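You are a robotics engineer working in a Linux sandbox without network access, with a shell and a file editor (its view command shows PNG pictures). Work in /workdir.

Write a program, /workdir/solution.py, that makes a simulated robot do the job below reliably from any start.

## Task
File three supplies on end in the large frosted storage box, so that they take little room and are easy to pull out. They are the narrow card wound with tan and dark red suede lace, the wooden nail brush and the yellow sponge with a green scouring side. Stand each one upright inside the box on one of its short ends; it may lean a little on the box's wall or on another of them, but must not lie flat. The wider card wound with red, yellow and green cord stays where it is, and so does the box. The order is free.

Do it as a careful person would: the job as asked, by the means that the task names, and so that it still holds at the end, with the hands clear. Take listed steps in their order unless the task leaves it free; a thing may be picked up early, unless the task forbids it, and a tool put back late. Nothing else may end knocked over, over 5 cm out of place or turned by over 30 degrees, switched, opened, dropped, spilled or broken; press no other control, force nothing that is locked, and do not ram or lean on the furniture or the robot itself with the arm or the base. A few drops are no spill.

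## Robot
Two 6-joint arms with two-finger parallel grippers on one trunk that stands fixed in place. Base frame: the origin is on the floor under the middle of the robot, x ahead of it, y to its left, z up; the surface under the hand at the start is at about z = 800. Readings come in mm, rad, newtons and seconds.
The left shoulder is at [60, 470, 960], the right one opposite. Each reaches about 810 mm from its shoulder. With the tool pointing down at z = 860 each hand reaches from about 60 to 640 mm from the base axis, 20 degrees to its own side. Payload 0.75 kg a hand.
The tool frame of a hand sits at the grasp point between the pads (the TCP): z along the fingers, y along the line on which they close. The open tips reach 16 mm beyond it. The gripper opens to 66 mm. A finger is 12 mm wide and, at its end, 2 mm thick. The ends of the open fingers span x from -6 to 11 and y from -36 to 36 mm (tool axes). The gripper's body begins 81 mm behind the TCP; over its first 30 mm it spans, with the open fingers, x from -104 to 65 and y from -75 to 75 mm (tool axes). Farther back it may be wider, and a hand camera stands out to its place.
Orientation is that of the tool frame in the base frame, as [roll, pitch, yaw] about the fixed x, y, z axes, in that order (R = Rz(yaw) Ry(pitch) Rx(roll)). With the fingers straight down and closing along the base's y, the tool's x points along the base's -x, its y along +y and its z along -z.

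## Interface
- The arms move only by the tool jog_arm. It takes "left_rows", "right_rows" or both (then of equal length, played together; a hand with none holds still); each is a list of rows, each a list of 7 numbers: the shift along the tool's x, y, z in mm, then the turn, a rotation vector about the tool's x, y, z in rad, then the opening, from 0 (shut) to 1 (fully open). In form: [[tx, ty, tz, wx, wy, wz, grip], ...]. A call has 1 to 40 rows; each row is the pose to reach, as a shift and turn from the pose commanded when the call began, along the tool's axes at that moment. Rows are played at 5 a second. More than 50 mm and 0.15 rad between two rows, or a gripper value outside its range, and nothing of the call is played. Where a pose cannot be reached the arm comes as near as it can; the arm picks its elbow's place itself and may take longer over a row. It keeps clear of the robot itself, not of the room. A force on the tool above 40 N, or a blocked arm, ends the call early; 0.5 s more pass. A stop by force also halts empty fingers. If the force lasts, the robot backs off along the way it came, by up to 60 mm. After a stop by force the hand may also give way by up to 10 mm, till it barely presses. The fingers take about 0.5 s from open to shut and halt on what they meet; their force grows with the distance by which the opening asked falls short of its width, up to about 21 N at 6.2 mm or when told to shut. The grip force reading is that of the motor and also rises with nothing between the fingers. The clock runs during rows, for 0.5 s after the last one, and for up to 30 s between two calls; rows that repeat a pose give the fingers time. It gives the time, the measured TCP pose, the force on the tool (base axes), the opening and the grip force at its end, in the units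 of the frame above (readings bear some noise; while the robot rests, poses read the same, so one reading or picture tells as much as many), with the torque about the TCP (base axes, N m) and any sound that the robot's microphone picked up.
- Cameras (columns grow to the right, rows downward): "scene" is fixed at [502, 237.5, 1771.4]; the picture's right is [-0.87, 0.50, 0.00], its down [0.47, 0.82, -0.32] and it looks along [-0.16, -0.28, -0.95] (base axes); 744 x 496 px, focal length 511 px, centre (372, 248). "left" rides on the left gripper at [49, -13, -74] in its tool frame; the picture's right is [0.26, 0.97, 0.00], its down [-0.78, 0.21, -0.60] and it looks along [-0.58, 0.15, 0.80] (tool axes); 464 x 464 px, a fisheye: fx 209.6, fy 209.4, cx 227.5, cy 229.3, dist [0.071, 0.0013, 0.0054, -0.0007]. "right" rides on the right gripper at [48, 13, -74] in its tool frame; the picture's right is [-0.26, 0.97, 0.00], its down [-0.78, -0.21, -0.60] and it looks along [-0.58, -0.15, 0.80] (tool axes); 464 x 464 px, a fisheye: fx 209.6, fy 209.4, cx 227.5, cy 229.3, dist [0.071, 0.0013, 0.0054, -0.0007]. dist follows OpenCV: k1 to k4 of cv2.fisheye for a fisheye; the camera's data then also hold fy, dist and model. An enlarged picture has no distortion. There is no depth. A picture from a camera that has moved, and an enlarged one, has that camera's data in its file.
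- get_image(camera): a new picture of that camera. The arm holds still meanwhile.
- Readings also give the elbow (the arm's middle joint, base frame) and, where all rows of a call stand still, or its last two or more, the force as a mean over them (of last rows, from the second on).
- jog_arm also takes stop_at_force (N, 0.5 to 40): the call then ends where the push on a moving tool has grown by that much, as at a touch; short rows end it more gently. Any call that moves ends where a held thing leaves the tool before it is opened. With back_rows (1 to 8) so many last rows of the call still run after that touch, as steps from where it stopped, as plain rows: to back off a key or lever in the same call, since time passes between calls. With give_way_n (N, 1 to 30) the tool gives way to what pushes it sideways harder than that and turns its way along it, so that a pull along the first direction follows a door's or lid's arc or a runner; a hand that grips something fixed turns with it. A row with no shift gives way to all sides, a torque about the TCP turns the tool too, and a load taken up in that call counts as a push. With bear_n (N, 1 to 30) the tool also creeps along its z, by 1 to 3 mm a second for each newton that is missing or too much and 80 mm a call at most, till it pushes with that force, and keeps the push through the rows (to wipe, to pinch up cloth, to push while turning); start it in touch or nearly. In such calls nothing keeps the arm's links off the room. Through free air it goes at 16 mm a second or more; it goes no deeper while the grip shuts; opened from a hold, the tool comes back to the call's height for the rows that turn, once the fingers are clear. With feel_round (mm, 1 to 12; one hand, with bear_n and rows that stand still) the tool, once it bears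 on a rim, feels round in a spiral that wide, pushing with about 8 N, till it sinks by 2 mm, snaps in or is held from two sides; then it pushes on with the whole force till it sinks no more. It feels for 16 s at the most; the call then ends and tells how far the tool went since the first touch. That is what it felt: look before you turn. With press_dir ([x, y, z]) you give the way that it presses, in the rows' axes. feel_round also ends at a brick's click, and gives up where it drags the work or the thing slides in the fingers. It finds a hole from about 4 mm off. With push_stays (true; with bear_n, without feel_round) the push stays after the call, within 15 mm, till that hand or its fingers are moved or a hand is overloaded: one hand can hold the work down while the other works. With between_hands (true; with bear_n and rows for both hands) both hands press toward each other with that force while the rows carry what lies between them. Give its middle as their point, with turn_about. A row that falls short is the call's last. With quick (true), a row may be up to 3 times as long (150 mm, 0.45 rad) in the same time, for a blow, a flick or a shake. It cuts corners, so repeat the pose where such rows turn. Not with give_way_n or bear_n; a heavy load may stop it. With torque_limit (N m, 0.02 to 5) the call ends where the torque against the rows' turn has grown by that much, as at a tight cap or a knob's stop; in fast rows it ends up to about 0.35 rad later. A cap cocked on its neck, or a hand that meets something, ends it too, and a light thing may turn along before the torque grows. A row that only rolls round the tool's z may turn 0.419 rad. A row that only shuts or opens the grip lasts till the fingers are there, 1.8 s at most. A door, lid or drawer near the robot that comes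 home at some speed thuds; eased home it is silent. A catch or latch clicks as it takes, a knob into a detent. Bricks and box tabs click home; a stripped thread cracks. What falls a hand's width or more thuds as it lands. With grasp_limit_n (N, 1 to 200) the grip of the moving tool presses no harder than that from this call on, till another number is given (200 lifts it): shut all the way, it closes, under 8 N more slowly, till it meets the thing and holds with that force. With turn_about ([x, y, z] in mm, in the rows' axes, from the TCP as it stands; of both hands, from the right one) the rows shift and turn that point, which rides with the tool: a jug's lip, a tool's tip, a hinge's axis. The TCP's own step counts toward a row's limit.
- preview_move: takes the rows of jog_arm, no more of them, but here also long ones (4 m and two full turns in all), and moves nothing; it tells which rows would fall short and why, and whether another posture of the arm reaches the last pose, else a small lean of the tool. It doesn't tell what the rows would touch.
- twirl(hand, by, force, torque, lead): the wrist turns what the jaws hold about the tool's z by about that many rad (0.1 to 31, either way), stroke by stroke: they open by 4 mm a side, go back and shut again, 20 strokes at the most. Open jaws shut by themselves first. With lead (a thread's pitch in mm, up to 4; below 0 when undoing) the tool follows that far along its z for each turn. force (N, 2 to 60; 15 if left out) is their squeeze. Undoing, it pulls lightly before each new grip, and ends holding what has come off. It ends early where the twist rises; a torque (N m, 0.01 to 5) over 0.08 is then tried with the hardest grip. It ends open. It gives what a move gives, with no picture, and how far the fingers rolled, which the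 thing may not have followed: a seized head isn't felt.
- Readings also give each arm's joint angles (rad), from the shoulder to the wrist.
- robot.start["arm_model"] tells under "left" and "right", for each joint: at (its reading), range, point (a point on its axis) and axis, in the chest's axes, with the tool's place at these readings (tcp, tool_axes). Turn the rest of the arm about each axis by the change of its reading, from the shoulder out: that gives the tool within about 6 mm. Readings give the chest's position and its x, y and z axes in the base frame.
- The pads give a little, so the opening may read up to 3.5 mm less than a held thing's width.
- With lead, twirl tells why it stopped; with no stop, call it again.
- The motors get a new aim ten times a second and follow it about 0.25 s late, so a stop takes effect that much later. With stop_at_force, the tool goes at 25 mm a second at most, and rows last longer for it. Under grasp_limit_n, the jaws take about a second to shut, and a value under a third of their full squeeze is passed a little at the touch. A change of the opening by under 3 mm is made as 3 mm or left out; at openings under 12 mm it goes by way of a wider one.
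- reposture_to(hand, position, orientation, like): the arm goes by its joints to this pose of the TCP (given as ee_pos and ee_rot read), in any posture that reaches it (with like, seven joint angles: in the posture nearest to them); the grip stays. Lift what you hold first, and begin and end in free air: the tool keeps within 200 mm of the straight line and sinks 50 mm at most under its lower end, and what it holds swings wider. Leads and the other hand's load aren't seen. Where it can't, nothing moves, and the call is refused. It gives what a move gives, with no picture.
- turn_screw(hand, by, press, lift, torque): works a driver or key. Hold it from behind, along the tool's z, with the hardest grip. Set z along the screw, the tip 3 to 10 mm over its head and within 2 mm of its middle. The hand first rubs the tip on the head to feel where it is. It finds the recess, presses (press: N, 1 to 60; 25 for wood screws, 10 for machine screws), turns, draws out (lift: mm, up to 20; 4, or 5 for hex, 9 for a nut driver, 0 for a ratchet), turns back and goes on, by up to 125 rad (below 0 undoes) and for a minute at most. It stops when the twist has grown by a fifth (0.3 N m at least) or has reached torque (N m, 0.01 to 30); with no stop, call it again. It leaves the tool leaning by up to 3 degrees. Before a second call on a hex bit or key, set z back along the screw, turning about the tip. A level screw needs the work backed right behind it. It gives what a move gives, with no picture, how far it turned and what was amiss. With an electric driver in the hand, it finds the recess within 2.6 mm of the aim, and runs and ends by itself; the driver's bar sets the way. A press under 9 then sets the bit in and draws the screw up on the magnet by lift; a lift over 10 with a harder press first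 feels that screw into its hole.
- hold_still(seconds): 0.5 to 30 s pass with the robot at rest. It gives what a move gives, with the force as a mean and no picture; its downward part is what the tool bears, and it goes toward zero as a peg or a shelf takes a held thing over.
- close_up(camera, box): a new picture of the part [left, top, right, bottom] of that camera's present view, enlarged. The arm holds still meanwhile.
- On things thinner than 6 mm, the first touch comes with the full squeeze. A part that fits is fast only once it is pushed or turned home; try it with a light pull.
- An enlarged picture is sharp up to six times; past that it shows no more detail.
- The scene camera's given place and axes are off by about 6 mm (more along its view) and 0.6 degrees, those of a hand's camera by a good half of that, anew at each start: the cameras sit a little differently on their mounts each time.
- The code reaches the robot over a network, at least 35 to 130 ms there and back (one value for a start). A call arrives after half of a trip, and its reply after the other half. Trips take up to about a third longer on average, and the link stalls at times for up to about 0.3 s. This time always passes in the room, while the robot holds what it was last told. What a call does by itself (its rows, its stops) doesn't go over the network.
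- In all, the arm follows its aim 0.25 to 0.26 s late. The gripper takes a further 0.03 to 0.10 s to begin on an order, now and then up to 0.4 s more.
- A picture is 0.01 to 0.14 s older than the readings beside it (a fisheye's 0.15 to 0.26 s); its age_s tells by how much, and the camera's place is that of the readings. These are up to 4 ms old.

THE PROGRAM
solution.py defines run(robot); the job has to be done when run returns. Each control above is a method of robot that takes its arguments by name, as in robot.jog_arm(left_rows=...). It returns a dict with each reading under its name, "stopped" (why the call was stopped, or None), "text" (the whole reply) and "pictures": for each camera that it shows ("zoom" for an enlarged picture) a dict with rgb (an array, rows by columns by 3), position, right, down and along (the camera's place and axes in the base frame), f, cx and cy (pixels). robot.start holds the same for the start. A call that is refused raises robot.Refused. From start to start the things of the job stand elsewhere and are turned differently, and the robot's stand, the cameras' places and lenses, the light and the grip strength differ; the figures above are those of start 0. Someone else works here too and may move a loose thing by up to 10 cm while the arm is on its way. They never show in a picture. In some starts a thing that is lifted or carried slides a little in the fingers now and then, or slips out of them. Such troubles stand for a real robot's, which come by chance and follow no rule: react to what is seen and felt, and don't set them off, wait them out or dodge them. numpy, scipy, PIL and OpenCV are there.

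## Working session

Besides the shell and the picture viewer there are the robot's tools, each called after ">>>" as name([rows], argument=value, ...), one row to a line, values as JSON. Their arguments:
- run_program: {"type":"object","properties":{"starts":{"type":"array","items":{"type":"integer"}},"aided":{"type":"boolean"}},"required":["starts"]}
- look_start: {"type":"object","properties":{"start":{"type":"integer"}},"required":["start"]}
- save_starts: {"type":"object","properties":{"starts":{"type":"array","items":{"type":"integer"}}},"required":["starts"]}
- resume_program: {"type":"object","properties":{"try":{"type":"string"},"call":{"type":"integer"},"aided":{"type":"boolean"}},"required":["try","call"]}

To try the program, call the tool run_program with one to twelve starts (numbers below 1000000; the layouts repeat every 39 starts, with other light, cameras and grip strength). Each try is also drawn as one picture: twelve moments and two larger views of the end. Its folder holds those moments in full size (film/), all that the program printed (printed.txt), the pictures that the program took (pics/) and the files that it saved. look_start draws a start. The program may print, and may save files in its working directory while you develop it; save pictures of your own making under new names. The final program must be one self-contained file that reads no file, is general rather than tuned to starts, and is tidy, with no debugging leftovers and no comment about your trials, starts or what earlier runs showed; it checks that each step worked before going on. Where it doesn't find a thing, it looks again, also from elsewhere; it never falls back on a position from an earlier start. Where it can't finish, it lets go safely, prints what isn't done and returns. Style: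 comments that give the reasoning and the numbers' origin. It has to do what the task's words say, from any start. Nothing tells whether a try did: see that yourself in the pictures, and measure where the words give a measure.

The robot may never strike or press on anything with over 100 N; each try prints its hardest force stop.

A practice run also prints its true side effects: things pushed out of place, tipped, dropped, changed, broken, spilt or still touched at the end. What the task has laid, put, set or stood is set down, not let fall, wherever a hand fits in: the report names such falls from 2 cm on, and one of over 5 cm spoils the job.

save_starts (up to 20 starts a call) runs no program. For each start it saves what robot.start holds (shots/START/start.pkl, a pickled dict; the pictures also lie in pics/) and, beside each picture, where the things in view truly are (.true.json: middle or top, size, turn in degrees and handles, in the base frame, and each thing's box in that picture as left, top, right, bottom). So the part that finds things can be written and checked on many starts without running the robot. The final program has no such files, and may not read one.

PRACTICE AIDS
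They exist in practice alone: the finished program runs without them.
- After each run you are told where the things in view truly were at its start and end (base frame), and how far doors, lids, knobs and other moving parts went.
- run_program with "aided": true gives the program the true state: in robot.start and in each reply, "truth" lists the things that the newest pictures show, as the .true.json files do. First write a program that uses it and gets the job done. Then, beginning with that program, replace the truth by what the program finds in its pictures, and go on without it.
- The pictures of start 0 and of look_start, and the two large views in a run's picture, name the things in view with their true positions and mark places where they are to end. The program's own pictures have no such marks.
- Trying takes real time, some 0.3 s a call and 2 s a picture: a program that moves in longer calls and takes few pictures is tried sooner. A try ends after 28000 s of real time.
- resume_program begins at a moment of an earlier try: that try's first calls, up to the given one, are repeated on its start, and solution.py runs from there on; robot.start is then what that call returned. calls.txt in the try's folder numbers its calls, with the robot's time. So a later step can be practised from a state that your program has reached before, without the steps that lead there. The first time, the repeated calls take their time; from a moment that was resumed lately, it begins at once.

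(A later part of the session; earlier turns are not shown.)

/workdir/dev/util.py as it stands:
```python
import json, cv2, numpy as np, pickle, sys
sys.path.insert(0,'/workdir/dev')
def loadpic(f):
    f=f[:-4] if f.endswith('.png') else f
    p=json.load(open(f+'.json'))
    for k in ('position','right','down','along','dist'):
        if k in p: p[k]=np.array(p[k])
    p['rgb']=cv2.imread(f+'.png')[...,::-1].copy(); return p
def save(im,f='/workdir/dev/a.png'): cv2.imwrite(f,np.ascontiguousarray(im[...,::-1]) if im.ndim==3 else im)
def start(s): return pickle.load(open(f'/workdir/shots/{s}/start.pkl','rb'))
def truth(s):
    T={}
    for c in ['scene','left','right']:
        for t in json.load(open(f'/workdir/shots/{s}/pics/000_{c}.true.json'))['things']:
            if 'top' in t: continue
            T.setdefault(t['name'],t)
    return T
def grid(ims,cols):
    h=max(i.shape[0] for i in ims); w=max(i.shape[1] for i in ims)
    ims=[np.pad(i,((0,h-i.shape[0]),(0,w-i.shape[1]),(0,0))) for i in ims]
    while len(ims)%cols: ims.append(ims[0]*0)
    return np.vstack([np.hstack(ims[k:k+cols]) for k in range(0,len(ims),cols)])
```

>>> run_program(starts=[45,46,47,48], aided=true)

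```text
start 45: the program ran to its end; ended at 2021 s after 842 calls; force stops 0; side effects: sponge on the floor; picture: runs/032_start45/film.png
truly, at the start (base frame, mm): suede lace card middle [417.0, 35.0, 812.0], turned -112.0 degrees; frosted storage box top [438.0, -237.0, 803.0], turned -99.0 degrees; nail brush middle [345.0, 253.0, 817.0], turned -52.0 degrees; sponge middle [476.0, 198.0, 816.0]; frosted storage box middle [438.0, -237.0, 852.0], turned -99.0 degrees; polishing cloth middle [668.0, 60.0, 813.0], its own corners [[730.0, 45.0, 811.0], [712.0, 106.0, 815.0], [599.0, 93.0, 811.0], [621.0, 11.0, 811.0]], 46% lying open; rouge cloth middle [674.0, 65.0, 813.0], its own corners [[739.0, 52.0, 813.0], [720.0, 106.0, 813.0], [611.0, 77.0, 814.0], [625.0, 22.0, 813.0]], 100% lying open
truly, at the end (base frame, mm): suede lace card middle [429.0, -19.0, 804.0], turned 92.0 degrees; frosted storage box top [438.0, -237.0, 803.0], turned -99.0 degrees; nail brush middle [385.0, -365.0, 850.0], turned 78.0 degrees; sponge middle [205.0, 257.0, 33.0]; spray bottle middle [615.0, 775.0, 935.0], turned -90.0 degrees; hammer middle [625.0, -550.0, 816.0], turned -90.0 degrees; silver display tray middle [645.0, 635.0, 804.0], turned -86.0 degrees
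truly, parts that move: spray bottle trigger turns from 0 (shut) to 20 (open) degrees: -0 at the start, -0 to -0 on the way, -0 at the end; coil winder crank turns from 0 (shut) to 360 (open) degrees: 0 at the start, 0 to 0 on the way, 0 at the end; copper wire reel turns from 0 (shut) to 360 (open) degrees: 0 at the start, 0 to 0 on the way, 0 at the end; punch case lid turns from 0 (shut) to 105 (open) degrees: -0 at the start, -0 to -0 on the way, -0 at the end; ultrasonic cleaner lid turns from 0 (shut) to 98 (open) degrees: -0 at the start, -0 to -0 on the way, -0 at the end; ultrasonic cleaner start key slides from 0 (shut) to 2 (open) mm: -0 at the start, -0 to -0 on the way, -0 at the end

start 46: the program ran to its end; ended at 919 s after 448 calls; force stops 0; side effects: none; picture: runs/032_start46/film.png
truly, at the start (base frame, mm): suede lace card middle [260.0, 165.0, 812.0], turned 135.0 degrees; frosted storage box top [324.0, -99.0, 803.0], turned 70.0 degrees; nail brush middle [280.0, 280.0, 817.0], turned 0.0 degrees; sponge middle [284.0, 369.0, 816.0]; hammer middle [525.0, -500.0, 816.0], turned -90.0 degrees; coil winder crank middle [653.0, -370.0, 903.0], turned to 0.0 degrees (shut 0.0, open 360.0); punch guide middle [685.0, -545.0, 836.0], turned to -0.0 degrees (shut 0.0, open 100.0); copper ring middle [522.0, 545.0, 807.0], turned -90.0 degrees; stamping jig middle [680.0, -545.0, 821.0], turned -90.0 degrees; copper wire reel middle [684.0, -320.0, 848.0], turned to 0.0 degrees (shut 0.0, open 360.0); hole press ram middle [670.0, -700.0, 921.0], slid to 0.0 (shut 0.0, open 28.0); ring dish middle [540.0, 550.0, 808.0], turned -90.0 degrees; gold ring middle [556.0, 536.0, 807.0], turned -90.0 degrees; hole press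 lever middle [731.0, -667.0, 983.0], turned to -0.0 degrees (shut 0.0, open 123.0); silver ring middle [548.0, 568.0, 807.0], turned -90.0 degrees; pliers middle [541.0, -773.0, 808.0], turned 0.0 degrees
truly, at the end (base frame, mm): suede lace card middle [313.0, -249.0, 857.0], turned 159.0 degrees; frosted storage box top [323.0, -101.0, 803.0], turned 70.0 degrees; nail brush middle [250.0, -216.0, 850.0], turned -110.0 degrees; sponge middle [329.0, -199.0, 851.0]; frosted storage box middle [323.0, -101.0, 852.0], turned 70.0 degrees; polishing cloth middle [568.0, 110.0, 813.0], its own corners [[630.0, 95.0, 811.0], [612.0, 156.0, 815.0], [499.0, 143.0, 811.0], [521.0, 61.0, 811.0]], 46% lying open; rouge cloth middle [574.0, 115.0, 813.0], its own corners [[639.0, 102.0, 813.0], [620.0, 156.0, 813.0], [511.0, 127.0, 814.0], [525.0, 72.0, 813.0]], 100% lying open; gold chain spool middle [674.0, 199.0, 834.0], turned -90.0 degrees; silver chain spool middle [681.0, 118.0, 829.0], turned -90.0 degrees; clear cord bag middle [651.0, -2.0, 822.0]; ring dish middle [540.0, 550.0, 808.0], turned -90.0 degrees; leather cord card middle [680.0, 16.0, 817.0], turned -90.0 degrees; coil winder crank middle [653.0, -370.0, 903.0], turned to 0.0 degrees (shut 0.0, open 360.0)
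truly, parts that move: coil winder crank turns from 0 (shut) to 360 (open) degrees: 0 at the start, 0 to 0 on the way, 0 at the end; punch guide turns from 0 (shut) to 100 (open) degrees: -0 at the start, -0 to -0 on the way, -0 at the end; copper wire reel turns from 0 (shut) to 360 (open) degrees: 0 at the start, 0 to 0 on the way, 0 at the end; hole press ram slides from 0 (shut) to 28 (open) mm: 0 at the start, 0 to 0 on the way, 0 at the end; hole press lever turns from 0 (shut) to 123 (open) degrees: -0 at the start, -0 to -0 on the way, -0 at the end; spray bottle trigger turns from 0 (shut) to 20 (open) degrees: -0 at the start, -0 to -0 on the way, -0 at the end; punch case lid turns from 0 (shut) to 105 (open) degrees: -0 at the start, -0 to -0 on the way, -0 at the end

start 47: the program ran to its end; ended at 1582 s after 676 calls; force stops 0; side effects: sponge on the floor; picture: runs/032_start47/film.png
truly, at the start (base frame, mm): suede lace card middle [308.0, 86.0, 812.0], turned 180.0 degrees; frosted storage box top [332.0, -171.0, 803.0], turned 77.0 degrees; nail brush middle [302.0, 233.0, 817.0], turned -168.0 degrees; sponge middle [352.0, 324.0, 816.0]; frosted storage box middle [332.0, -171.0, 852.0], turned 77.0 degrees; polishing cloth middle [618.0, 60.0, 813.0], its own corners [[680.0, 45.0, 811.0], [662.0, 106.0, 815.0], [549.0, 93.0, 811.0], [571.0, 11.0, 811.0]], 46% lying open; rouge cloth middle [624.0, 65.0, 813.0], its own corners [[689.0, 52.0, 813.0], [670.0, 106.0, 813.0], [561.0, 77.0, 814.0], [575.0, 22.0, 813.0]], 100% lying open; copper ring middle [572.0, 495.0, 807.0], turned -90.0 degrees; ring dish middle [590.0, 500.0, 808.0], turned -90.0 degrees; gold ring middle [606.0, 486.0, 807.0], turned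 -90.0 degrees; clear cord bag middle [701.0, -52.0, 822.0]; leather cord card middle [730.0, -35.0, 817.0], turned -90.0 degrees; brass bangle middle [700.0, 465.0, 808.0], turned -90.0 degrees; silver chain spool middle [731.0, 68.0, 829.0], turned -90.0 degrees; silver display tray middle [595.0, 635.0, 804.0], turned -86.0 degrees; gold chain spool middle [724.0, 149.0, 834.0], turned -90.0 degrees
truly, at the end (base frame, mm): suede lace card middle [338.0, -324.0, 854.0], turned -15.0 degrees; frosted storage box top [332.0, -171.0, 803.0], turned 77.0 degrees; nail brush middle [266.0, -294.0, 850.0], turned 77.0 degrees; sponge middle [156.0, 734.0, 16.0]; spray bottle middle [565.0, 775.0, 935.0], turned -90.0 degrees; hammer middle [575.0, -550.0, 816.0], turned -90.0 degrees; silver display tray middle [595.0, 635.0, 804.0], turned -86.0 degrees; copper ring middle [572.0, 495.0, 807.0], turned -90.0 degrees; silver ring middle [598.0, 518.0, 807.0], turned -90.0 degrees; ring dish middle [590.0, 500.0, 808.0], turned -90.0 degrees; gold ring middle [606.0, 486.0, 807.0], turned -90.0 degrees; pliers middle [591.0, -823.0, 808.0], turned 0.0 degrees; measuring jug middle [610.0, 900.0, 872.0], turned 0.0 degrees
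truly, parts that move: spray bottle trigger turns from 0 (shut) to 20 (open) degrees: -0 at the start, -0 to -0 on the way, -0 at the end; coil winder crank turns from 0 (shut) to 360 (open) degrees: 0 at the start, 0 to 0 on the way, 0 at the end; copper wire reel turns from 0 (shut) to 360 (open) degrees: 0 at the start, 0 to 0 on the way, 0 at the end

start 48: the program ran to its end; ended at 2085 s after 860 calls; force stops 0; side effects: sponge is still touched; picture: runs/032_start48/film.png
truly, at the start (base frame, mm): suede lace card middle [373.0, 118.0, 812.0], turned 29.0 degrees; frosted storage box top [384.0, -207.0, 803.0], turned -106.0 degrees; nail brush middle [365.0, 475.0, 817.0], turned -81.0 degrees; sponge middle [520.0, 312.0, 816.0]; frosted storage box middle [384.0, -207.0, 852.0], turned -106.0 degrees; copper ring middle [622.0, 595.0, 807.0], turned -90.0 degrees; ring dish middle [640.0, 600.0, 808.0], turned -90.0 degrees; gold ring middle [656.0, 586.0, 807.0], turned -90.0 degrees; silver ring middle [648.0, 618.0, 807.0], turned -90.0 degrees; polishing cloth middle [668.0, 160.0, 813.0], its own corners [[730.0, 145.0, 811.0], [712.0, 206.0, 815.0], [599.0, 193.0, 811.0], [621.0, 111.0, 811.0]], 46% lying open; rouge cloth middle [674.0, 165.0, 813.0], its own corners [[740.0, 152.0, 813.0], [720.0, 206.0, 813.0], [611.0, 177.0, 814.0], [625.0, 122.0, 813.0]], 100% lying open; brass bangle middle [750.0, 565.0, 808.0], turned -90.0 degrees
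truly, at the end (base frame, mm): suede lace card middle [383.0, -356.0, 857.0], turned 162.0 degrees; frosted storage box top [384.0, -207.0, 803.0], turned -106.0 degrees; nail brush middle [365.0, 475.0, 817.0], turned -81.0 degrees; sponge middle [286.0, 650.0, 1049.0]; hammer middle [625.0, -450.0, 816.0], turned -90.0 degrees; pliers middle [641.0, -723.0, 808.0], turned 0.0 degrees; copper ring middle [622.0, 595.0, 807.0], turned -90.0 degrees; spray bottle middle [615.0, 875.0, 935.0], turned -90.0 degrees; ring dish middle [640.0, 600.0, 808.0], turned -90.0 degrees; silver ring middle [648.0, 618.0, 807.0], turned -90.0 degrees
truly, parts that move: spray bottle trigger turns from 0 (shut) to 20 (open) degrees: -0 at the start, -0 to -0 on the way, -0 at the end; coil winder crank turns from 0 (shut) to 360 (open) degrees: 0 at the start, 0 to 0 on the way, 0 at the end; copper wire reel turns from 0 (shut) to 360 (open) degrees: 0 at the start, 0 to 0 on the way, 0 at the end; punch case lid turns from 0 (shut) to 105 (open) degrees: -0 at the start, -0 to -0 on the way, -0 at the end
```

```bash
cd /workdir; for s in 45 46 47 48; do echo == $s; grep -v "^ " runs/032_start$s/out.txt | cut -c1-150 | grep -v "stands in\|NOT DONE" | uniq -c | head -16; grep -i "File\|Error" runs/032_start$s/out.txt | head -4; done
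```

```text
== 45
      1 DROP C[429,-19,804] y92 t169 N[345,253,817] y-52 t0 S[476,198,816] top832 F[438,-237,852] y-99 t0
      1 suede lace card: injected drop
      1 suede lace card: neither hand can get at it where it lies
      1 DROP C[429,-19,804] y92 t169 N[345,253,817] y-52 t0 S[473,173,963] top1016
      1 sponge: injected drop
      1 sponge: it is not to be seen
      1 nail brush: the left hand does not see it where it should be
      1 DROP C[429,-19,804] y92 t169 N[508,345,817] y155 t180 S[205,257,33] top65
      1 nail brush: injected drop
      2 suede lace card: neither hand can get at it where it lies
      2 sponge: it is out of the left arm's reach
      1 nail brush: stopped in row 7 (left hand): the held thing left the tool; the commanded pose is now the measured one
      1 DROP C[429,-19,804] y92 t169 N[417,231,817] y-38 t77 S[205,257,33] top65
      1 nail brush: injected drop
      2 suede lace card: neither hand can get at it where it lies
      1 sponge: it is not to be seen
      [368] STOP stopped in row 7 (left hand): the held thing left the tool; the commanded pose is now the  line<line<pick<file
== 46
      1 DROP C[315,170,812] y-121 t0 N[280,280,817] y0 t0 S[284,369,816] top832 F[324,-99,852] y70 t0
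      1 suede lace card: injected drop
      1 suede lace card: stopped in row 5 (left hand): the held thing left the tool; the commanded pose is now the measured one
      1 DROP C[309,177,812] y-118 t0 N[280,280,817] y0 t0 S[325,359,986] top1025
      1 sponge: injected drop
      1 sponge: it is not to be seen
      2 nail brush: the left hand does not see it where it should be
      1 inject it is out of the left arm's reach
      1 DROP C[313,-247,857] y159 t81 N[277,286,817] y8 t0 S[330,-197,851] top899 F[324,-99,852] y70 t0
      1 nail brush: injected drop
      1 DROP C[313,-247,857] y159 t81 N[231,293,817] y106 t180 S[330,-197,851] top899 F[324,-99,852] y70 t0
      1 nail brush: injected drop
      1 END ['Card', 'Sponge', 'Brush']
== 47
      1 DROP C[396,116,804] y30 t169 N[302,233,817] y-168 t0 S[352,324,816] top832 F[332,-171,852] y77 t0
      1 suede lace card: injected drop
      1 DROP C[338,-324,854] y-15 t113 N[302,233,817] y-168 t0 S[365,359,963] top1017
      1 sponge: injected drop
      1 sponge: it is not to be seen
      1 nail brush: the left hand does not see it where it should be
      1 DROP C[338,-324,854] y-15 t113 N[363,282,818] y174 t90
      1 nail brush: injected drop
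      2 sponge: it is not to be seen
      1 DROP C[338,-324,854] y-15 t113 N[354,330,818] y61 t90
      1 nail brush: injected drop
      6 sponge: it is not to be seen
      1 END ['Card', 'Brush']
== 48
      1 DROP C[387,95,812] y-112 t0 N[365,475,817] y-81 t0 S[520,312,816] top832 F[384,-207,852] y-106 t0
      1 suede lace card: injected drop
      1 DROP C[383,-356,857] y162 t81 N[365,475,817] y-81 t0 S[446,307,961] top995
      1 sponge: injected drop
      1 sponge: it is not to be seen
      2 nail brush: the left hand does not see it where it should be
      2 sponge: it is not to be seen
      2 nail brush: the left hand does not see it where it should be
      2 sponge: it is not to be seen
      2 nail brush: the left hand does not see it where it should be
      2 sponge: it is not to be seen
      2 nail brush: the left hand does not see it where it should be
      2 sponge: it is not to be seen
      2 nail brush: the left hand does not see it where it should be
      1 END ['Card']
```

```bash
cd /workdir; cut -c1-170 runs/032_start47/out.txt | grep -v settle | sed -n '/card: injected/,/identify Sponge/p' | grep -v identify; python3 dev/ov.py 032_start47 4 330 hand_over_Card heldr_Card | true; ls runs/032_start47 | grep -i "card" | tr '\n' ' ' | cut -c1-900
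```

```text
suede lace card: injected drop
   10 [48] find_box Box 0.95 [1.  1.6 6.8] [ 0.2 -0.8 -0.2] 
   11 [50] locate_box Box 0.77 [-19.4  -5.7  -2.4] [ 0.   0.1 -0.1] 
   16 [59] pick Card 0.86 [-14.3 -12.6  -4.8] [-1.7 -0.4  0.4] [0.09, 0.14, 0.15, 0.25, 0.27, 0.85, 0.86, 0.86, 0.86]
   17 [62] pick Card 0.81 [-0.7 -3.   1.1] [ 1.2  0.  -0.2] 
   18 [64] pick Card 0.81 [0.2 0.  0.3] [ 0.2 -0.3 -0.1] 
      [65] down [ 0.5 -0.2 -0.3]
      [66] left shut 59.3 10.2
   19 [68] lhld Card 0.78 [ 0.1 -0.4  0.3] [-0.5 -0.5 -0.5]
  picked ->  [17.6 -0.4 10.5] axis [ 0.997 -0.009  0.077] [-0.077  0.009  0.997]
   20 [71] lhld Card 0.66 [-0.  -0.  -0.3] [-0.5 -0.2  0.1]
   21 [74] hand_over Card 0.87 [4.1 3.6 4.5] [ 0.8 -2.4 -1. ] 
   22 [76] hand_over Card 0.89 [-0.1 -0.1 -0.2] [ 0.2 -0.  -0.1] 
      [80] right shut 0.7 26.6
   23 [83] hand_over Card 0.70 [0.9 4.5 2.4] [ 1.  -1.4  1.2] 
  handed ->  [-0.4  0.  48.3] axis [ 0.001 -0.    -1.   ] [-0. -1.  0.]
   24 [87] rhld Card 0.77 [-2.1  0.4  6.7] [-0.6 -5.9  0.4]
   25 [87] stand Box 0.73 [3.9 0.3 2.4] [ 0.4 -1.  -0.4] 
   26 [90] rhld Card 0.76 [-1.4  0.6  1. ] [-0.2 -5.7  1.3]
   27 [90] stand Box 0.63 [ 3.9 -1.2  0.2] [-0.2 -0.1 -0.7] 
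      lower [2.6, 3.3, 2.6, 3.4, 2.5, 3.1, 1.6, 0.3, 0.1] [ 2.2  2.5 -2.3] C[344,-314,860] y-13 t102 N[302,233,817] y-168 t0 S[352,324,816] top832 F[332,-171,852] y77 t0
   28 [109] inspect Box 0.74 [-9.3 -1.8 -2.3] [-1.   1.2  0.9] C[338,-324,854] y-15 t113 N[302,233,817] y-168 t0 S[352,324,816] top832 F[332,-171,852] y77 t0
   29 [109] inspect Card 0.91 [ 2.7 -1.6 -1.9] [ 2.9 -6.2 -0.2] 
v005_identify_Card.pkl v006_pick_Card.pkl v007_pick_Card.pkl v008_pick_Card.pkl v009_heldl_Card.pkl v012_identify_Card.pkl v013_identify_Card.pkl v014_identify_Card.pkl v015_identify_Card.pkl v016_pick_Card.pkl v017_pick_Card.pkl v018_pick_Card.pkl v019_heldl_Card.pkl v020_heldl_Card.pkl v021_hand_over_Card.pkl v022_hand_over_Card.pkl v023_hand_over_Card.pkl v024_heldr_Card.pkl v026_heldr_Card.pkl v029_inspect_Card.pkl v163_inspect_Card.pkl 
```

```bash
cd /workdir/dev; cat mk.sh; wc -l p1.py p2.py p3.py p4.py dbg.py; cat p1.py
```

```text
cd /workdir/dev; cat p1.py p2.py p3.py p4.py > final.py; cat final.py dbg.py $1 > ../solution.py; python3 -m py_compile ../solution.py
  328 p1.py
  269 p2.py
  257 p3.py
  469 p4.py
  110 dbg.py
 1433 total
"""Files three supplies on end in the frosted storage box.

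The supplies lie flat, mostly where only the left arm reaches, and the box
stands where only the right arm reaches well.  So the left hand takes each one
from above and holds it out, the right hand takes it by its top end (which is
the quarter turn that is needed) and lowers it to the box's floor.  The sponge
stands free; the card and the brush are too narrow for that and lean on the
box's end wall.

The hands truly lie some millimetres and degrees off their readings.  Every
grasp and every placing is therefore aimed by fitting the known outline of the
thing to a picture from the hand's own camera.

Lengths are in mm.  A pose is a 4 x 4 matrix, in the base frame unless said.
"""
import copy
from contextlib import suppress
from itertools import product

import cv2
import numpy as np
from scipy.ndimage import median_filter
from scipy.spatial.transform import Rotation

X, Y, UP = np.eye(3)
DOWN = -UP
BENCH_Z = 800                    # height of the bench, from the task
BENCH = (150, 720, -520, 640)    # x and y range that the hands can reach


class Trouble(Exception):
    """A step did not pass its check."""


# ---------------------------------------------------------------- geometry

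def unit(v):
    return np.asarray(v, float) / np.linalg.norm(v)


def rot(vector):
    return cv2.Rodrigues(np.asarray(vector, float))[0]


def rotvec(R):
    return Rotation.from_matrix(R[:3, :3]).as_rotvec()


def pose(R, p):
    T = np.eye(4)
    T[:3, :3], T[:3, 3] = R, p
    return T


def shift(x=0, y=0, z=0):
    return pose(np.eye(3), (x, y, z))


def turn(vector, about=(0, 0, 0)):
    R = rot(vector)
    return pose(R, about - R @ about)


def turned(axis, degrees):
    return turn(axis * np.radians(degrees))


def inv(T):
    return pose(T[:3, :3].T, -T[:3, :3].T @ T[:3, 3])


def apply(T, points):
    return np.asarray(points, float) @ T[:3, :3].T + T[:3, 3]


def frame(p, z, x):
    """The pose at p with this z axis, and its x axis as near to x as can be."""
    z = unit(z)
    x = unit(x - z * np.dot(x, z))
    return pose(np.column_stack([x, np.cross(z, x), z]), p)


def apart(A, B):
    """Distance (mm) and angle (degrees) between two poses."""
    return (np.linalg.norm(A[:3, 3] - B[:3, 3]),
            np.degrees(np.linalg.norm(rotvec(inv(A) @ B))))


def rounded(length, width, radius, z):
    """Corner points of a level rectangle with round corners."""
    signs = ((1, 1), (-1, 1), (-1, -1), (1, -1))
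    return np.array([[sx * (length / 2 - radius) + radius * np.cos(a),
                      sy * (width / 2 - radius) + radius * np.sin(a), z]
                     for k, (sx, sy) in enumerate(signs)
                     for a in np.linspace(k, k + 1, 5) * np.pi / 2])


def along(loop, step):
    """Evenly spaced points on a closed line, and its direction at each."""
    loop = np.vstack([loop, loop[:1]])
    way = np.r_[0, np.cumsum(np.linalg.norm(np.diff(loop, axis=0), axis=1))]
    count = max(3, int(way[-1] / step))
    t = (np.arange(count) + 0.5) * way[-1] / count

    def at(t):
        return np.column_stack([np.interp(t, way, column) for column in loop.T])

    return at(t), at(t + 0.2) - at(t - 0.2)


# ---------------------------------------------------------------- pictures

# Weights on log(R, G, B).  In logs a difference between two spots does not
# depend on exposure or colour cast, and the last three hardly on shade.
LIGHT = np.array([1, 1, 1]) / 3
DARK = -LIGHT
ORANGE = np.array([1, 0, -1])    # the brush's wood against the bench's
PALE = -ORANGE                   # the box's milky plastic
GREEN = np.array([-1, 2, -1])    # both layers of the sponge


def sample(image, uv):
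    uv = np.asarray(uv, np.float32)
    how = cv2.INTER_NEAREST if image.dtype == np.uint8 else cv2.INTER_LINEAR
    values = cv2.remap(image, uv.reshape(-1, uv.shape[-2], 2), None, how)
    return values.reshape(uv.shape[:-1] + image.shape[2:])


class View:
    """A picture, its camera's pose, and a mask of the pixels that count."""

    def __init__(self, picture, camera=None):
        self.picture = picture
        if camera is None:
            camera = frame(picture["position"], picture["along"], np.array(picture["right"]))
        self.camera, self.eye = camera, camera[:3, 3]
        # The blur takes the grain out; the 6 keeps noise in the blacks small.
        self.log = np.log(cv2.GaussianBlur(picture["rgb"].astype(np.float32), (0, 0), 0.7) + 6)
        self.seen = np.ones(self.log.shape[:2], np.uint8)
        self.fisheye = picture.get("model") == "fisheye"
        if self.fisheye:    # its picture is black beyond a circle of 240 px
            v, u = np.indices(self.seen.shape)
            self.seen[np.hypot(u - picture["cx"], v - picture["cy"]) > 240] = 0

    def field(self, weights):
        return self.log @ np.float32(weights)

    def project(self, points):
        pic = self.picture
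        x, y, z = np.moveaxis(apply(inv(self.camera), points), -1, 0)
        if self.fisheye:
            r = np.hypot(x, y) + 1e-9
            angle = np.arctan2(r, z)
            scale = angle * np.polyval([*pic["dist"][::-1], 1], angle ** 2) / r
        else:
            scale = 1 / np.maximum(z, 1e-3)
        return np.stack([pic["cx"] + pic["f"] * scale * x,
                         pic["cy"] + pic.get("fy", pic["f"]) * scale * y], -1)

    def flat(self, points, toward):
        """Points as a plain camera aimed at `toward` would see them."""
        aimed = frame(self.eye, toward - self.eye, self.camera[:3, 0] + 0.01 * self.camera[:3, 1])
        d = apply(inv(aimed), points)
        return np.float32(1000 * d[:, :2] / np.maximum(d[:, 2:], 1))

    def contour(self, corners):
        """Those corners of a convex solid that lie on its outline, in order."""
        hull = cv2.convexHull(self.flat(corners, corners.mean(0)), returnPoints=False)
        return corners[hull[:, 0]]

    def silhouette(self, solids, T, step=2.5):
        """For each convex solid, its share of their common outline."""
        solids = [apply(T, corners) for corners in solids]
        shares = []
        for corners in solids:
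            points, ways = along(self.contour(corners), step)
            for other in solids:
                if other is not corners:
                    hull = cv2.convexHull(self.flat(other, other.mean(0)))[:, 0]
                    edge = np.roll(hull, -1, 0) - hull
                    to = self.flat(points, other.mean(0))[:, None] - hull
                    outside = (edge[:, 0] * to[..., 1] <= edge[:, 1] * to[..., 0]).any(1)
                    points, ways = points[outside], ways[outside]
            shares.append((points, ways))
        return shares

    def loop(self, corners, T, step=2.5):
        """Points of a flat closed line, going round the same way as outlines."""
        corners = apply(T, corners)
        points, ways = along(corners, step)
        middle = corners.mean(0)
        normal = np.cross(corners - middle, np.roll(corners, -1, 0) - middle).sum(0)
        return points, ways * np.sign(normal @ (middle - self.eye))

    def masked(self, mask):
        view = copy.copy(self)
        view.seen = self.seen * np.uint8(mask == 0)
        return view

    def without(self, solids, T, margin=3):
        """The same view, with the pixels that these solids cover left out."""
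        mask = np.zeros_like(self.seen)
        for corners in solids:
            outline = self.project(along(self.contour(apply(T, corners)), 1)[0])
            cv2.fillPoly(mask, [np.int32(np.clip(outline, -1e4, 1e4).round())], 1)
        return self.masked(cv2.dilate(mask, np.ones((2 * margin + 1,) * 2, np.uint8)))

    def pixels(self, length, place):
        """How many pixels a length spans at that place."""
        return length * self.picture["f"] / np.linalg.norm(place[:3, 3] - self.eye)


class Edge:
    """A stretch of outline.  The field is higher inside it by `contrast` or
    more; with `ridge` (mm), it is higher on a line of that width instead."""

    def __init__(self, view, line, field, contrast, weight=1.0, ridge=0):
        self.view, (self.points, self.ways) = view, line
        self.field, self.contrast, self.weight, self.ridge = field, contrast, weight, ridge

    def search(self, reach):
        """How well the view shows this edge up to `reach` px to either side."""
        view = self.view
        uv = view.project(self.points)
        seen = sample(view.seen, uv) > 0 if len(uv) else np.zeros(0, bool)
        if not seen.any():
            return None
        points, uv = self.points[seen], uv[seen]
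        tangent = view.project(points + self.ways[seen]) - uv
        tangent /= np.linalg.norm(tangent, axis=1, keepdims=True) + 1e-9
        normal = tangent[:, ::-1] * [1, -1]
        line = uv[:, None] + np.arange(-reach, reach + 1)[:, None] * normal[:, None]
        field = view.field(self.field)
        pixels_per_mm = view.picture["f"] / np.linalg.norm(points - view.eye, axis=1)

        def beside(offset):
            at = line + np.reshape(offset, (-1, 1, 1)) * normal[:, None]
            return sum(sample(field, at + k * tangent[:, None]) for k in (-1.5, 0, 1.5)) / 3

        if self.ridge:
            d = np.maximum(2, 1 + 0.8 * self.ridge * pixels_per_mm)
            crest = (2 * beside(0) + beside(d / 3) + beside(-d / 3)) / 4
            a, b = crest - beside(d), crest - beside(-d)
            answer = np.minimum((a + b) / 2, 2 * np.minimum(a, b))
        else:
            # The step must still be there 3 mm off: the bench's grain is finer.
            d = np.maximum(3, 3 * pixels_per_mm)
            near = (beside(-1) + beside(-2) - beside(1) - beside(2)) / 2
            answer = near * np.clip(2 * (beside(-d) - beside(d)) / self.contrast, 0, 1)
        answer = np.maximum(answer, 0) * sample(view.seen, line) / self.contrast
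        return points, uv, normal, answer, np.full(len(uv), self.weight)


def fit(view, edges, guess, move, tilt, slide=0, spin=0, pivot=None):
    """The pose near `guess` at which edges(view, pose) lie on the picture's.

    `move` (mm) and `tilt` (degrees, about `pivot`) tell how far off the guess
    is likely to be, as one number or one for each base axis.  With `slide` (px)
    and `spin` (degrees) the outline is first searched for as a whole.  Also
    gives the share of the visible outline that the picture bears out.
    """
    scale = np.r_[np.ones(3) * move, np.radians(np.ones(3) * tilt)]
    pivot = guess[:3, 3] if pivot is None else pivot

    def placed(x):
        return shift(*(x * scale)[:3]) @ turn((x * scale)[3:], pivot) @ guess

    x = np.zeros(6)
    for spread in [None] * bool(slide) + [4, 2.7, 2, 1.4, 1]:    # px, coarse to fine
        reach = int(2.5 * spread + 2) if spread else int(1.5 * slide + 2 * spin)
        found = [hit for edge in edges(view, placed(x)) if (hit := edge.search(reach))]
        if sum(len(hit[0]) for hit in found) < 12:
            return guess, 0.0
        points, uv, normal, answer, weight = map(np.concatenate, zip(*found))
        points = apply(inv(placed(x)), points)

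        def offsets(x):
            return ((view.project(apply(placed(x), points)) - uv) * normal).sum(1)

        if spread:
            before, middle, after = answer[:, :-2], answer[:, 1:-1], answer[:, 2:]
            peak = (middle > before) & (middle >= after) & (middle > 0.15)
            bend = np.minimum(before + after - 2 * middle, -1e-6)
            where = np.arange(1 - reach, reach) + 0.5 * (before - after) / bend * peak
            strength = np.tanh(middle) * peak
        else:
            wanted = best_slide(uv, normal, answer, weight, slide, spin)
            trust = 4 * weight / len(weight)
        for _ in range(4):
            now = offsets(x)
            if spread:
                pull = strength ** 2 * np.exp(-0.5 * ((where - now[:, None]) / spread) ** 2)
                total = pull.sum(1)
                wanted = (pull * where).sum(1) / (total + 1e-9)
                # Neighbours err alike, so an outline counts as 60 points at most.
                trust = weight * total / (total + 0.15) / spread ** 2 * min(1, 60 / len(weight))
            J = np.column_stack([(offsets(x + 0.01 * d) - now) / 0.01 for d in np.eye(6)])
            x = x + np.linalg.solve(J.T @ (trust[:, None] * J) + np.eye(6),
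                                    J.T @ (trust * (wanted - now)) - x)
    support = (strength * (np.abs(where - offsets(x)[:, None]) < 1.6)).max(1)
    return placed(x), float(support @ weight / weight.sum())


def best_slide(uv, normal, answer, weight, slide, spin):
    """Tries shifts, turns and sizes of a whole outline; gives the best one's offsets."""
    reach = answer.shape[1] // 2
    soft = cv2.GaussianBlur(cv2.dilate(np.float32(np.tanh(answer)), np.ones((1, 5))), (9, 1), 2)
    arm = uv - uv.mean(0)
    radius = np.linalg.norm(arm, axis=1).max()

    def steps(most):    # in steps of 2.5 px at the outline's far end
        count = int(most * radius / 2.5)
        return np.arange(-count, count + 1) * most / max(count, 1)

    shifts = np.arange(-slide, slide + 1, 2.0)
    effect = np.column_stack([normal, normal[:, 1] * arm[:, 0] - normal[:, 0] * arm[:, 1],
                              (normal * arm).sum(1)])
    best = (-1, None)
    for angle in steps(np.radians(spin)):
        tries = np.stack(np.meshgrid(shifts, shifts, angle, steps(0.04)), -1).reshape(-1, 4)
        offsets = tries @ effect.T
        score = soft[np.arange(len(uv)), np.clip(np.int32(offsets + reach + 0.5), 0, 2 * reach)] @ weight
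        score *= 1 - 0.1 * (tries[:, :2] ** 2).sum(1) / slide ** 2    # near beats far in a tie
        if score.max() > best[0]:
            best = (score.max(), offsets[score.argmax()])
    return best[1]
```

```bash
cd /workdir/dev; cat p2.py
```

```text
# ---------------------------------------------------------------- the things
# All shapes were measured on enlarged pictures.  A supply's x axis runs toward
# the end that will be on top, its z axis out of the face that lay uppermost.

def rectangle(x0, x1, y0, y1):
    return np.stack(np.meshgrid(np.arange(x0, x1 + 0.5), np.arange(y0, y1 + 0.5)), -1).reshape(-1, 2)


def surrounded(length, width, contrast, tolerance):
    """Tests of a plain block against the bench 5 to 13 mm outside it."""
    a, b = length / 2, width / 2
    return [((*sorted((0, s * (a - 5))), 5 - b, b - 5), band, contrast, tolerance)
            for s in (-1, 1)
            for band in ((*sorted((0, s * a)), b + 5, b + 13), (*sorted((0, s * a)), -b - 13, -b - 5),
                         (*sorted((s * (a + 5), s * (a + 13))), 3 - b, b - 3))]


class Rest:
    """One way for a supply to lie: its pose on the bench, how high it then is,
    and the height of the TCP and the thing's width for a grasp from above."""

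    def __init__(self, lift, roll, height, grasp, width, pitch=0):
        self.pose = shift(z=lift) @ turned(Y, pitch) @ turned(X, roll)
        self.height, self.grasp, self.width = height, grasp, width
        self.opening = min(66, width + 18)    # no wider than needed, for the neighbours' sake


class Supply:
    """What each of the three tells about itself:

    solids      convex parts, for masks and outlines
    tests       for spotting it: two rectangles (x0, x1, y0, y1), their usual
                difference in LIGHT, ORANGE and GREEN, and the tolerance of that
    symmetric   whether its two ends are alike
    shows_tilt  whether its outline is sharp enough to tell a camera's tilt
    rests       the ways it can lie, the usual one first
    ends        x of its foot and of its top end
    waist       x at which it is picked up, which leaves the top end free
    squeeze     grip force, N
    pinch       where the right hand's TCP takes it, closing `across` that axis;
                `pinched` is the range of openings that shows it is held
    release     the opening that frees it there, as wide as the wall and its neighbours allow
    slot        its foot's distance from the box's end wall and middle line
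    leans       toward that wall (degrees): when let go, and once it rests there
    """

    @classmethod
    def depth(cls, points):
        """How deep points (in its frame) lie in the block that encloses it."""
        return (np.abs(np.vstack(cls.solids)).max(0) - np.abs(points)).min(1)

    @classmethod
    def agrees(cls, view, T):
        """Whether a lying supply is that way up, where its outline cannot tell."""
        return True


class Card(Supply):
    name = "suede lace card"
    plate = np.array([[x, y, z] for z in (-1, 1) for x, y in (
        (56.3, 25.5), (53.5, 28.9), (10, 28.8), (-47, 29.5), (-50.8, 26), (-56.4, -25),
        (-54, -28.3), (1.5, -27.3), (39, -25.8), (44.5, -23.5), (47.8, -17.5))])
    lace = np.array([[x + 0.1 * y, side * y0, z * k]
                     for x, k in ((3, 0.7), (-12, 1), (-32, 1), (-45, 0.55)) for side in (-1, 1)
                     for y0, z in ((29.5, -4), (29.5, 6), (18, 13), (18, -10)) for y in [side * y0]])
    label = np.array([[37, 14.5, 0], [11, 14.5, 0], [7.7, -15.7, 0], [32.3, -15.7, 0]])
    solids = [plate, lace]
    # Its stripes in a row (dark red, tan, dark, label, dark) and the dark tab on
    # the bench.  The wider cord card has other stripes and lies on the white mat.
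    tan, tag = (-28, -14, -22, 22), (14, 30, -11, 11)
    tests = [(tan, (-50, -36, -22, 22), (0.7, 0.05, 0.25), (0.35, 0.2, 0.15)),
             (tan, (-6, 6, -22, 22), (0.6, 0.1, 0), (0.3, 0.2, 0.15)),
             (tag, tan, (0.2, -0.4, -0.04), (0.3, 0.15, 0.15)),
             (tag, (39, 48, -18, 20), (0.6, -0.07, 0), (0.3, 0.2, 0.15)),
             ((10, 45, 18, 25), (10, 45, 33, 41), (-0.6, -0.25, -0.04), (0.35, 0.2, 0.15)),
             ((10, 45, -25, -18), (10, 45, -41, -33), (-0.6, -0.25, -0.04), (0.35, 0.2, 0.15))]
    symmetric, shows_tilt = False, True
    # It rests on the lace; turned over, it rocks to either end.  It is picked up
    # by the lace and handed on by the tab's faces, so the card itself is never bowed.
    rests = [Rest(10, 0, 24, 20, 60, pitch=3.5),
             Rest(11, 180, 24, 21, 60, pitch=4), Rest(17, 180, 26, 21, 60, pitch=-12)]
    ends, waist, squeeze = (-56, 52), -18, 12
    pinch, across, pinched, release = (48, 0, 0), UP, (0, 5), 14
    slot, leans = (27, -38), (6, 11)

    @classmethod
    def edges(cls, view, T):
        plate, lace = view.silhouette(cls.solids, T)
        found = [Edge(view, plate, DARK, 0.4), Edge(view, lace, DARK, 0.4, weight=0.25)]    # lace is ragged
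        if abs(unit(apply(inv(T), view.eye) - cls.label.mean(0))[2]) > 0.2:    # both faces have one
            found.append(Edge(view, view.loop(cls.label, T), LIGHT, 0.4))
        return found


class Sponge(Supply):
    name = "sponge"
    solids = [np.vstack([rounded(93 - 2 * i, 64 - 2 * i, 8 - i, z)
                         for z, i in ((-16, 2), (-14, 0), (14, 0), (16, 2))])]
    tests = surrounded(93, 64, (-0.4, -0.3, 0.8), (1.5, 1.5, 0.35))
    symmetric, shows_tilt = True, True
    rests = [Rest(16, 0, 32, 21, 64), Rest(32, 90, 64, 48, 32)]
    ends, waist, squeeze = (-46.5, 46.5), -12, 4    # 4 N dent it by some 6 mm
    pinch, across, pinched, release = (36, 0, 0), UP, (15, 35), 58
    slot, leans = (72, -38), (0, 0)

    @classmethod
    def edges(cls, view, T):
        return [Edge(view, view.silhouette(cls.solids, T)[0], GREEN, 0.15)]


class Brush(Supply):
    name = "nail brush"
    wood = np.vstack([rounded(95 - 2 * i, 36 - 2 * i, 12 - i, z)
                      for z, i in ((-1, 1), (0, 0), (13.5, 0), (17, 3.5))])
    bristles = np.vstack([rounded(84, 27, 6, z) for z in (-17, -1)])
    solids = [wood, bristles]
    tests = surrounded(95, 36, (0.13, 0.15, 0.04), (0.3, 0.06, 0.05))
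    symmetric, shows_tilt = True, False
    # On its bristles, on its back, on its side, or leaning from there onto the bristles.
    rests = [Rest(17, 0, 34, 30, 36), Rest(17, 180, 34, 20, 36), Rest(18, 90, 36, 22, 34), Rest(17, 77, 37, 22, 35)]
    ends, waist, squeeze = (-47.5, 47.5), -15, 15
    pinch, across, pinched, release = (40, 0, 5), Y, (28, 39), 50
    slot, leans = (31, 35), (7, 12)

    @classmethod
    def edges(cls, view, T):
        return [Edge(view, view.silhouette([cls.wood], T)[0], ORANGE, 0.07)]

    @classmethod
    def agrees(cls, view, T):
        # The tufts are grey specks on a third of their patch; wood has none.
        def at(x0, x1, y0, y1, z):
            return apply(frame(T[:3, 3], UP, T[:3, 0]), np.insert(rectangle(x0, x1, y0, y1), 2, z, 1))

        field, top = view.field(ORANGE), at(-35, 35, -11, 11, 11)
        bench = np.median(sample(field, view.project(at(-70, 70, -50, 50, -17))))
        grey = sample(field, view.project(top)) < bench - 0.08
        tufted = apply(inv(T), top)[:, 2] < -1
        return all((grey[tufted == kind].mean() > 0.12) == kind for kind in set(tufted))


class Box:
    """Its x axis runs along it to the robot's left; its origin is on the bench."""
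    name = "storage box"
    rim = rounded(332.4, 177.7, 17.3, 103.5)    # the middle of the rolled lip
    sole = rounded(318, 162.6, 11, 1.6)         # where the walls meet the floor
    end_wall, floor, height = -157.5, 3, 105    # inside, at the floor

    @classmethod
    def edges(cls, view, T):
        # It is see-through; the plastic is thickest, so palest, along these two lines.
        return [Edge(view, view.loop(cls.rim, T, 5), PALE, 0.05, ridge=5),
                Edge(view, view.loop(cls.sole, T, 5), PALE, 0.04, weight=0.7, ridge=2.5)]

    @classmethod
    def depth(cls, points):
        """How deep points (in its frame) lie in its walls, which with the lip are 12 mm thick."""
        inside = ((169, 92) - np.abs(points[:, :2])).min(1)
        return np.min([inside, 12 - inside, cls.height - points[:, 2]], 0)


def fingertips(width):
    """The last 30 mm of the two fingers, in the tool frame."""
    return [np.array([[x, side * (width / 2 + y), z]
                      for xs, ys, z in (((-1.7, 8), (-0.3, 1), 16), ((-9.6, 14.6), (1.3, 11.8), -14))
                      for x in xs for y in ys]) for side in (-1, 1)]


def fingers(width):
    shanks = [np.vstack([tip[4:], [[x, side * (width / 2 + y), z]
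                                   for x in (-22, 27) for y in (2, 23) for z in (-48, -62)]])
              for side, tip in zip((-1, 1), fingertips(width))]
    return fingertips(width) + shanks


def gripper(width):
    """Points all over the gripper's lower side: level slices through the
    fingers, and then through the body as the task gives its size."""
    z, back, front, side = np.array([(16, -2, 8, 1), (-14, -10, 15, 12), (-55, -22, 27, 23), (-75, -30, 35, 35)]).T
    slices = [(np.interp(-at, -z, back), np.interp(-at, -z, front), width / 2 + np.interp(-at, -z, side), at)
              for at in np.linspace(16, -75, 12)] + [(-104, 65, 75, -81)]
    return np.array([(x, y, at) for x0, x1, y1, at in slices
                     for x in np.linspace(x0, x1, int((x1 - x0) / 8) + 2) for y in np.linspace(-y1, y1, 19)])


# ---------------------------------------------------------------- searching the bench

CELL = 3.5    # mm per cell of the plan; about one and a half pixels of the scene camera


def plan(view, weights, height):
    """A field as seen from straight above at that height, and where it is known."""
    x, y = np.meshgrid(np.arange(*BENCH[:2], CELL), np.arange(*BENCH[2:], CELL))
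    uv = view.project(np.stack([x, y, np.full_like(x, BENCH_Z + height)], -1))
    return sample(view.field(weights), uv), sample(view.seen, uv)


def mean_under(image, points, yaw):
    """For each cell, the mean under these points when turned by yaw about it."""
    cells = np.int32((points @ rot(UP * yaw)[:2, :2].T / CELL).round())
    half = np.abs(cells).max()
    stencil = np.zeros((2 * half + 1,) * 2, np.float32)
    np.add.at(stencil, (cells[:, 1] + half, cells[:, 0] + half), 1 / len(cells))
    return cv2.filter2D(image, -1, stencil)


def best_places(scores, yaws, count):
    """Poses on the bench with the highest scores, at least 45 mm apart."""
    scores = np.array(scores)
    best, places = scores.max(0), []
    for _ in range(count):
        row, column = map(int, np.unravel_index(best.argmax(), best.shape))
        places.append(pose(rot(UP * yaws[scores[:, row, column].argmax()]),
                           (BENCH[0] + CELL * column, BENCH[2] + CELL * row, BENCH_Z)))
        cv2.circle(best, (column, row), int(45 / CELL), -9, -1)
    return places


def spot_supply(view, supply, count):
    colours, seen = plan(view, np.array([LIGHT, ORANGE, GREEN]).T, 0.7 * supply.rests[0].height)
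    yaws = np.radians(np.arange(0, 180 if supply.symmetric else 360, 12))
    areas = {area for test in supply.tests for area in test[:2]}
    scores = []
    for yaw in yaws:
        mean = {area: mean_under(colours, rectangle(*area), yaw) for area in areas}
        scores.append(seen * sum(
            np.exp(-0.5 * (((mean[a] - mean[b] - np.float32(usual)) / np.float32(tolerance)) ** 2).sum(-1))
            for a, b, usual, tolerance in supply.tests))
    return best_places(scores, yaws, count)


def spot_box(view, count):
    pale, seen = plan(view, PALE, Box.height)
    lines = seen * np.tanh(cv2.morphologyEx(pale, cv2.MORPH_TOPHAT, np.ones((5, 5), np.uint8)) / 0.05)
    rim, ways = (part[:, :2] for part in along(Box.rim, 1))
    aside = 10 * ways[:, ::-1] * [1, -1] / np.linalg.norm(ways, axis=1, keepdims=True)
    flanks = np.vstack([rim + aside, rim - aside])    # a rim is a line with none 10 mm beside it
    yaws = np.radians(np.arange(0, 180, 2.5))
    return best_places([mean_under(lines, rim, yaw) - mean_under(lines, flanks, yaw) for yaw in yaws],
                       yaws, count)


def unlike_bench(view, earlier=None):
    """A plan of how much each cell differs from bare bench; 1 is about as much as the brush does.
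    With an earlier view, only as far as it also differs from that."""
    weights = np.array([LIGHT / 0.4, ORANGE / 0.12, GREEN / 0.2]).T
    now, seen = plan(view, weights, 15)
    # The bench's hue is that of most of the strip with the things; its brightness varies, and is taken locally.
    bare = np.tile(np.median(now[:, int(150 / CELL):int(300 / CELL)], (0, 1)), (*seen.shape, 1))
    bare[..., 0] = cv2.resize(median_filter(now[::4, ::4, 0], 9), seen.shape[::-1])
    unlike = np.linalg.norm(now - bare, axis=-1)
    if earlier:
        change = now - plan(earlier, weights, 15)[0]
        return seen * np.minimum(unlike, np.linalg.norm(change - np.median(change, (0, 1)), axis=-1))
    return np.where(seen, unlike, 9)


def spot_fallen(view, earlier, count):
    """Where something lies that did not lie so earlier: a fallen thing, any way up."""
    return best_places([cv2.GaussianBlur(np.tanh(unlike_bench(view, earlier)) ** 2, (0, 0), 16 / CELL)], [0.0], count)


def spot_bare(view):
    """Places 21 mm apart that have nothing within 65 mm: room for a supply and the fingers."""
    bare = np.uint8(cv2.GaussianBlur(unlike_bench(view), (0, 0), 7 / CELL) < 0.8)
    rows, columns = np.nonzero(cv2.distanceTransform(np.pad(bare, 1), cv2.DIST_L2, 5)[1::6, 1::6] > 65 / CELL)
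    return [shift(BENCH[0] + 6 * CELL * column, BENCH[2] + 6 * CELL * row, BENCH_Z) for row, column in zip(rows, columns)]
```

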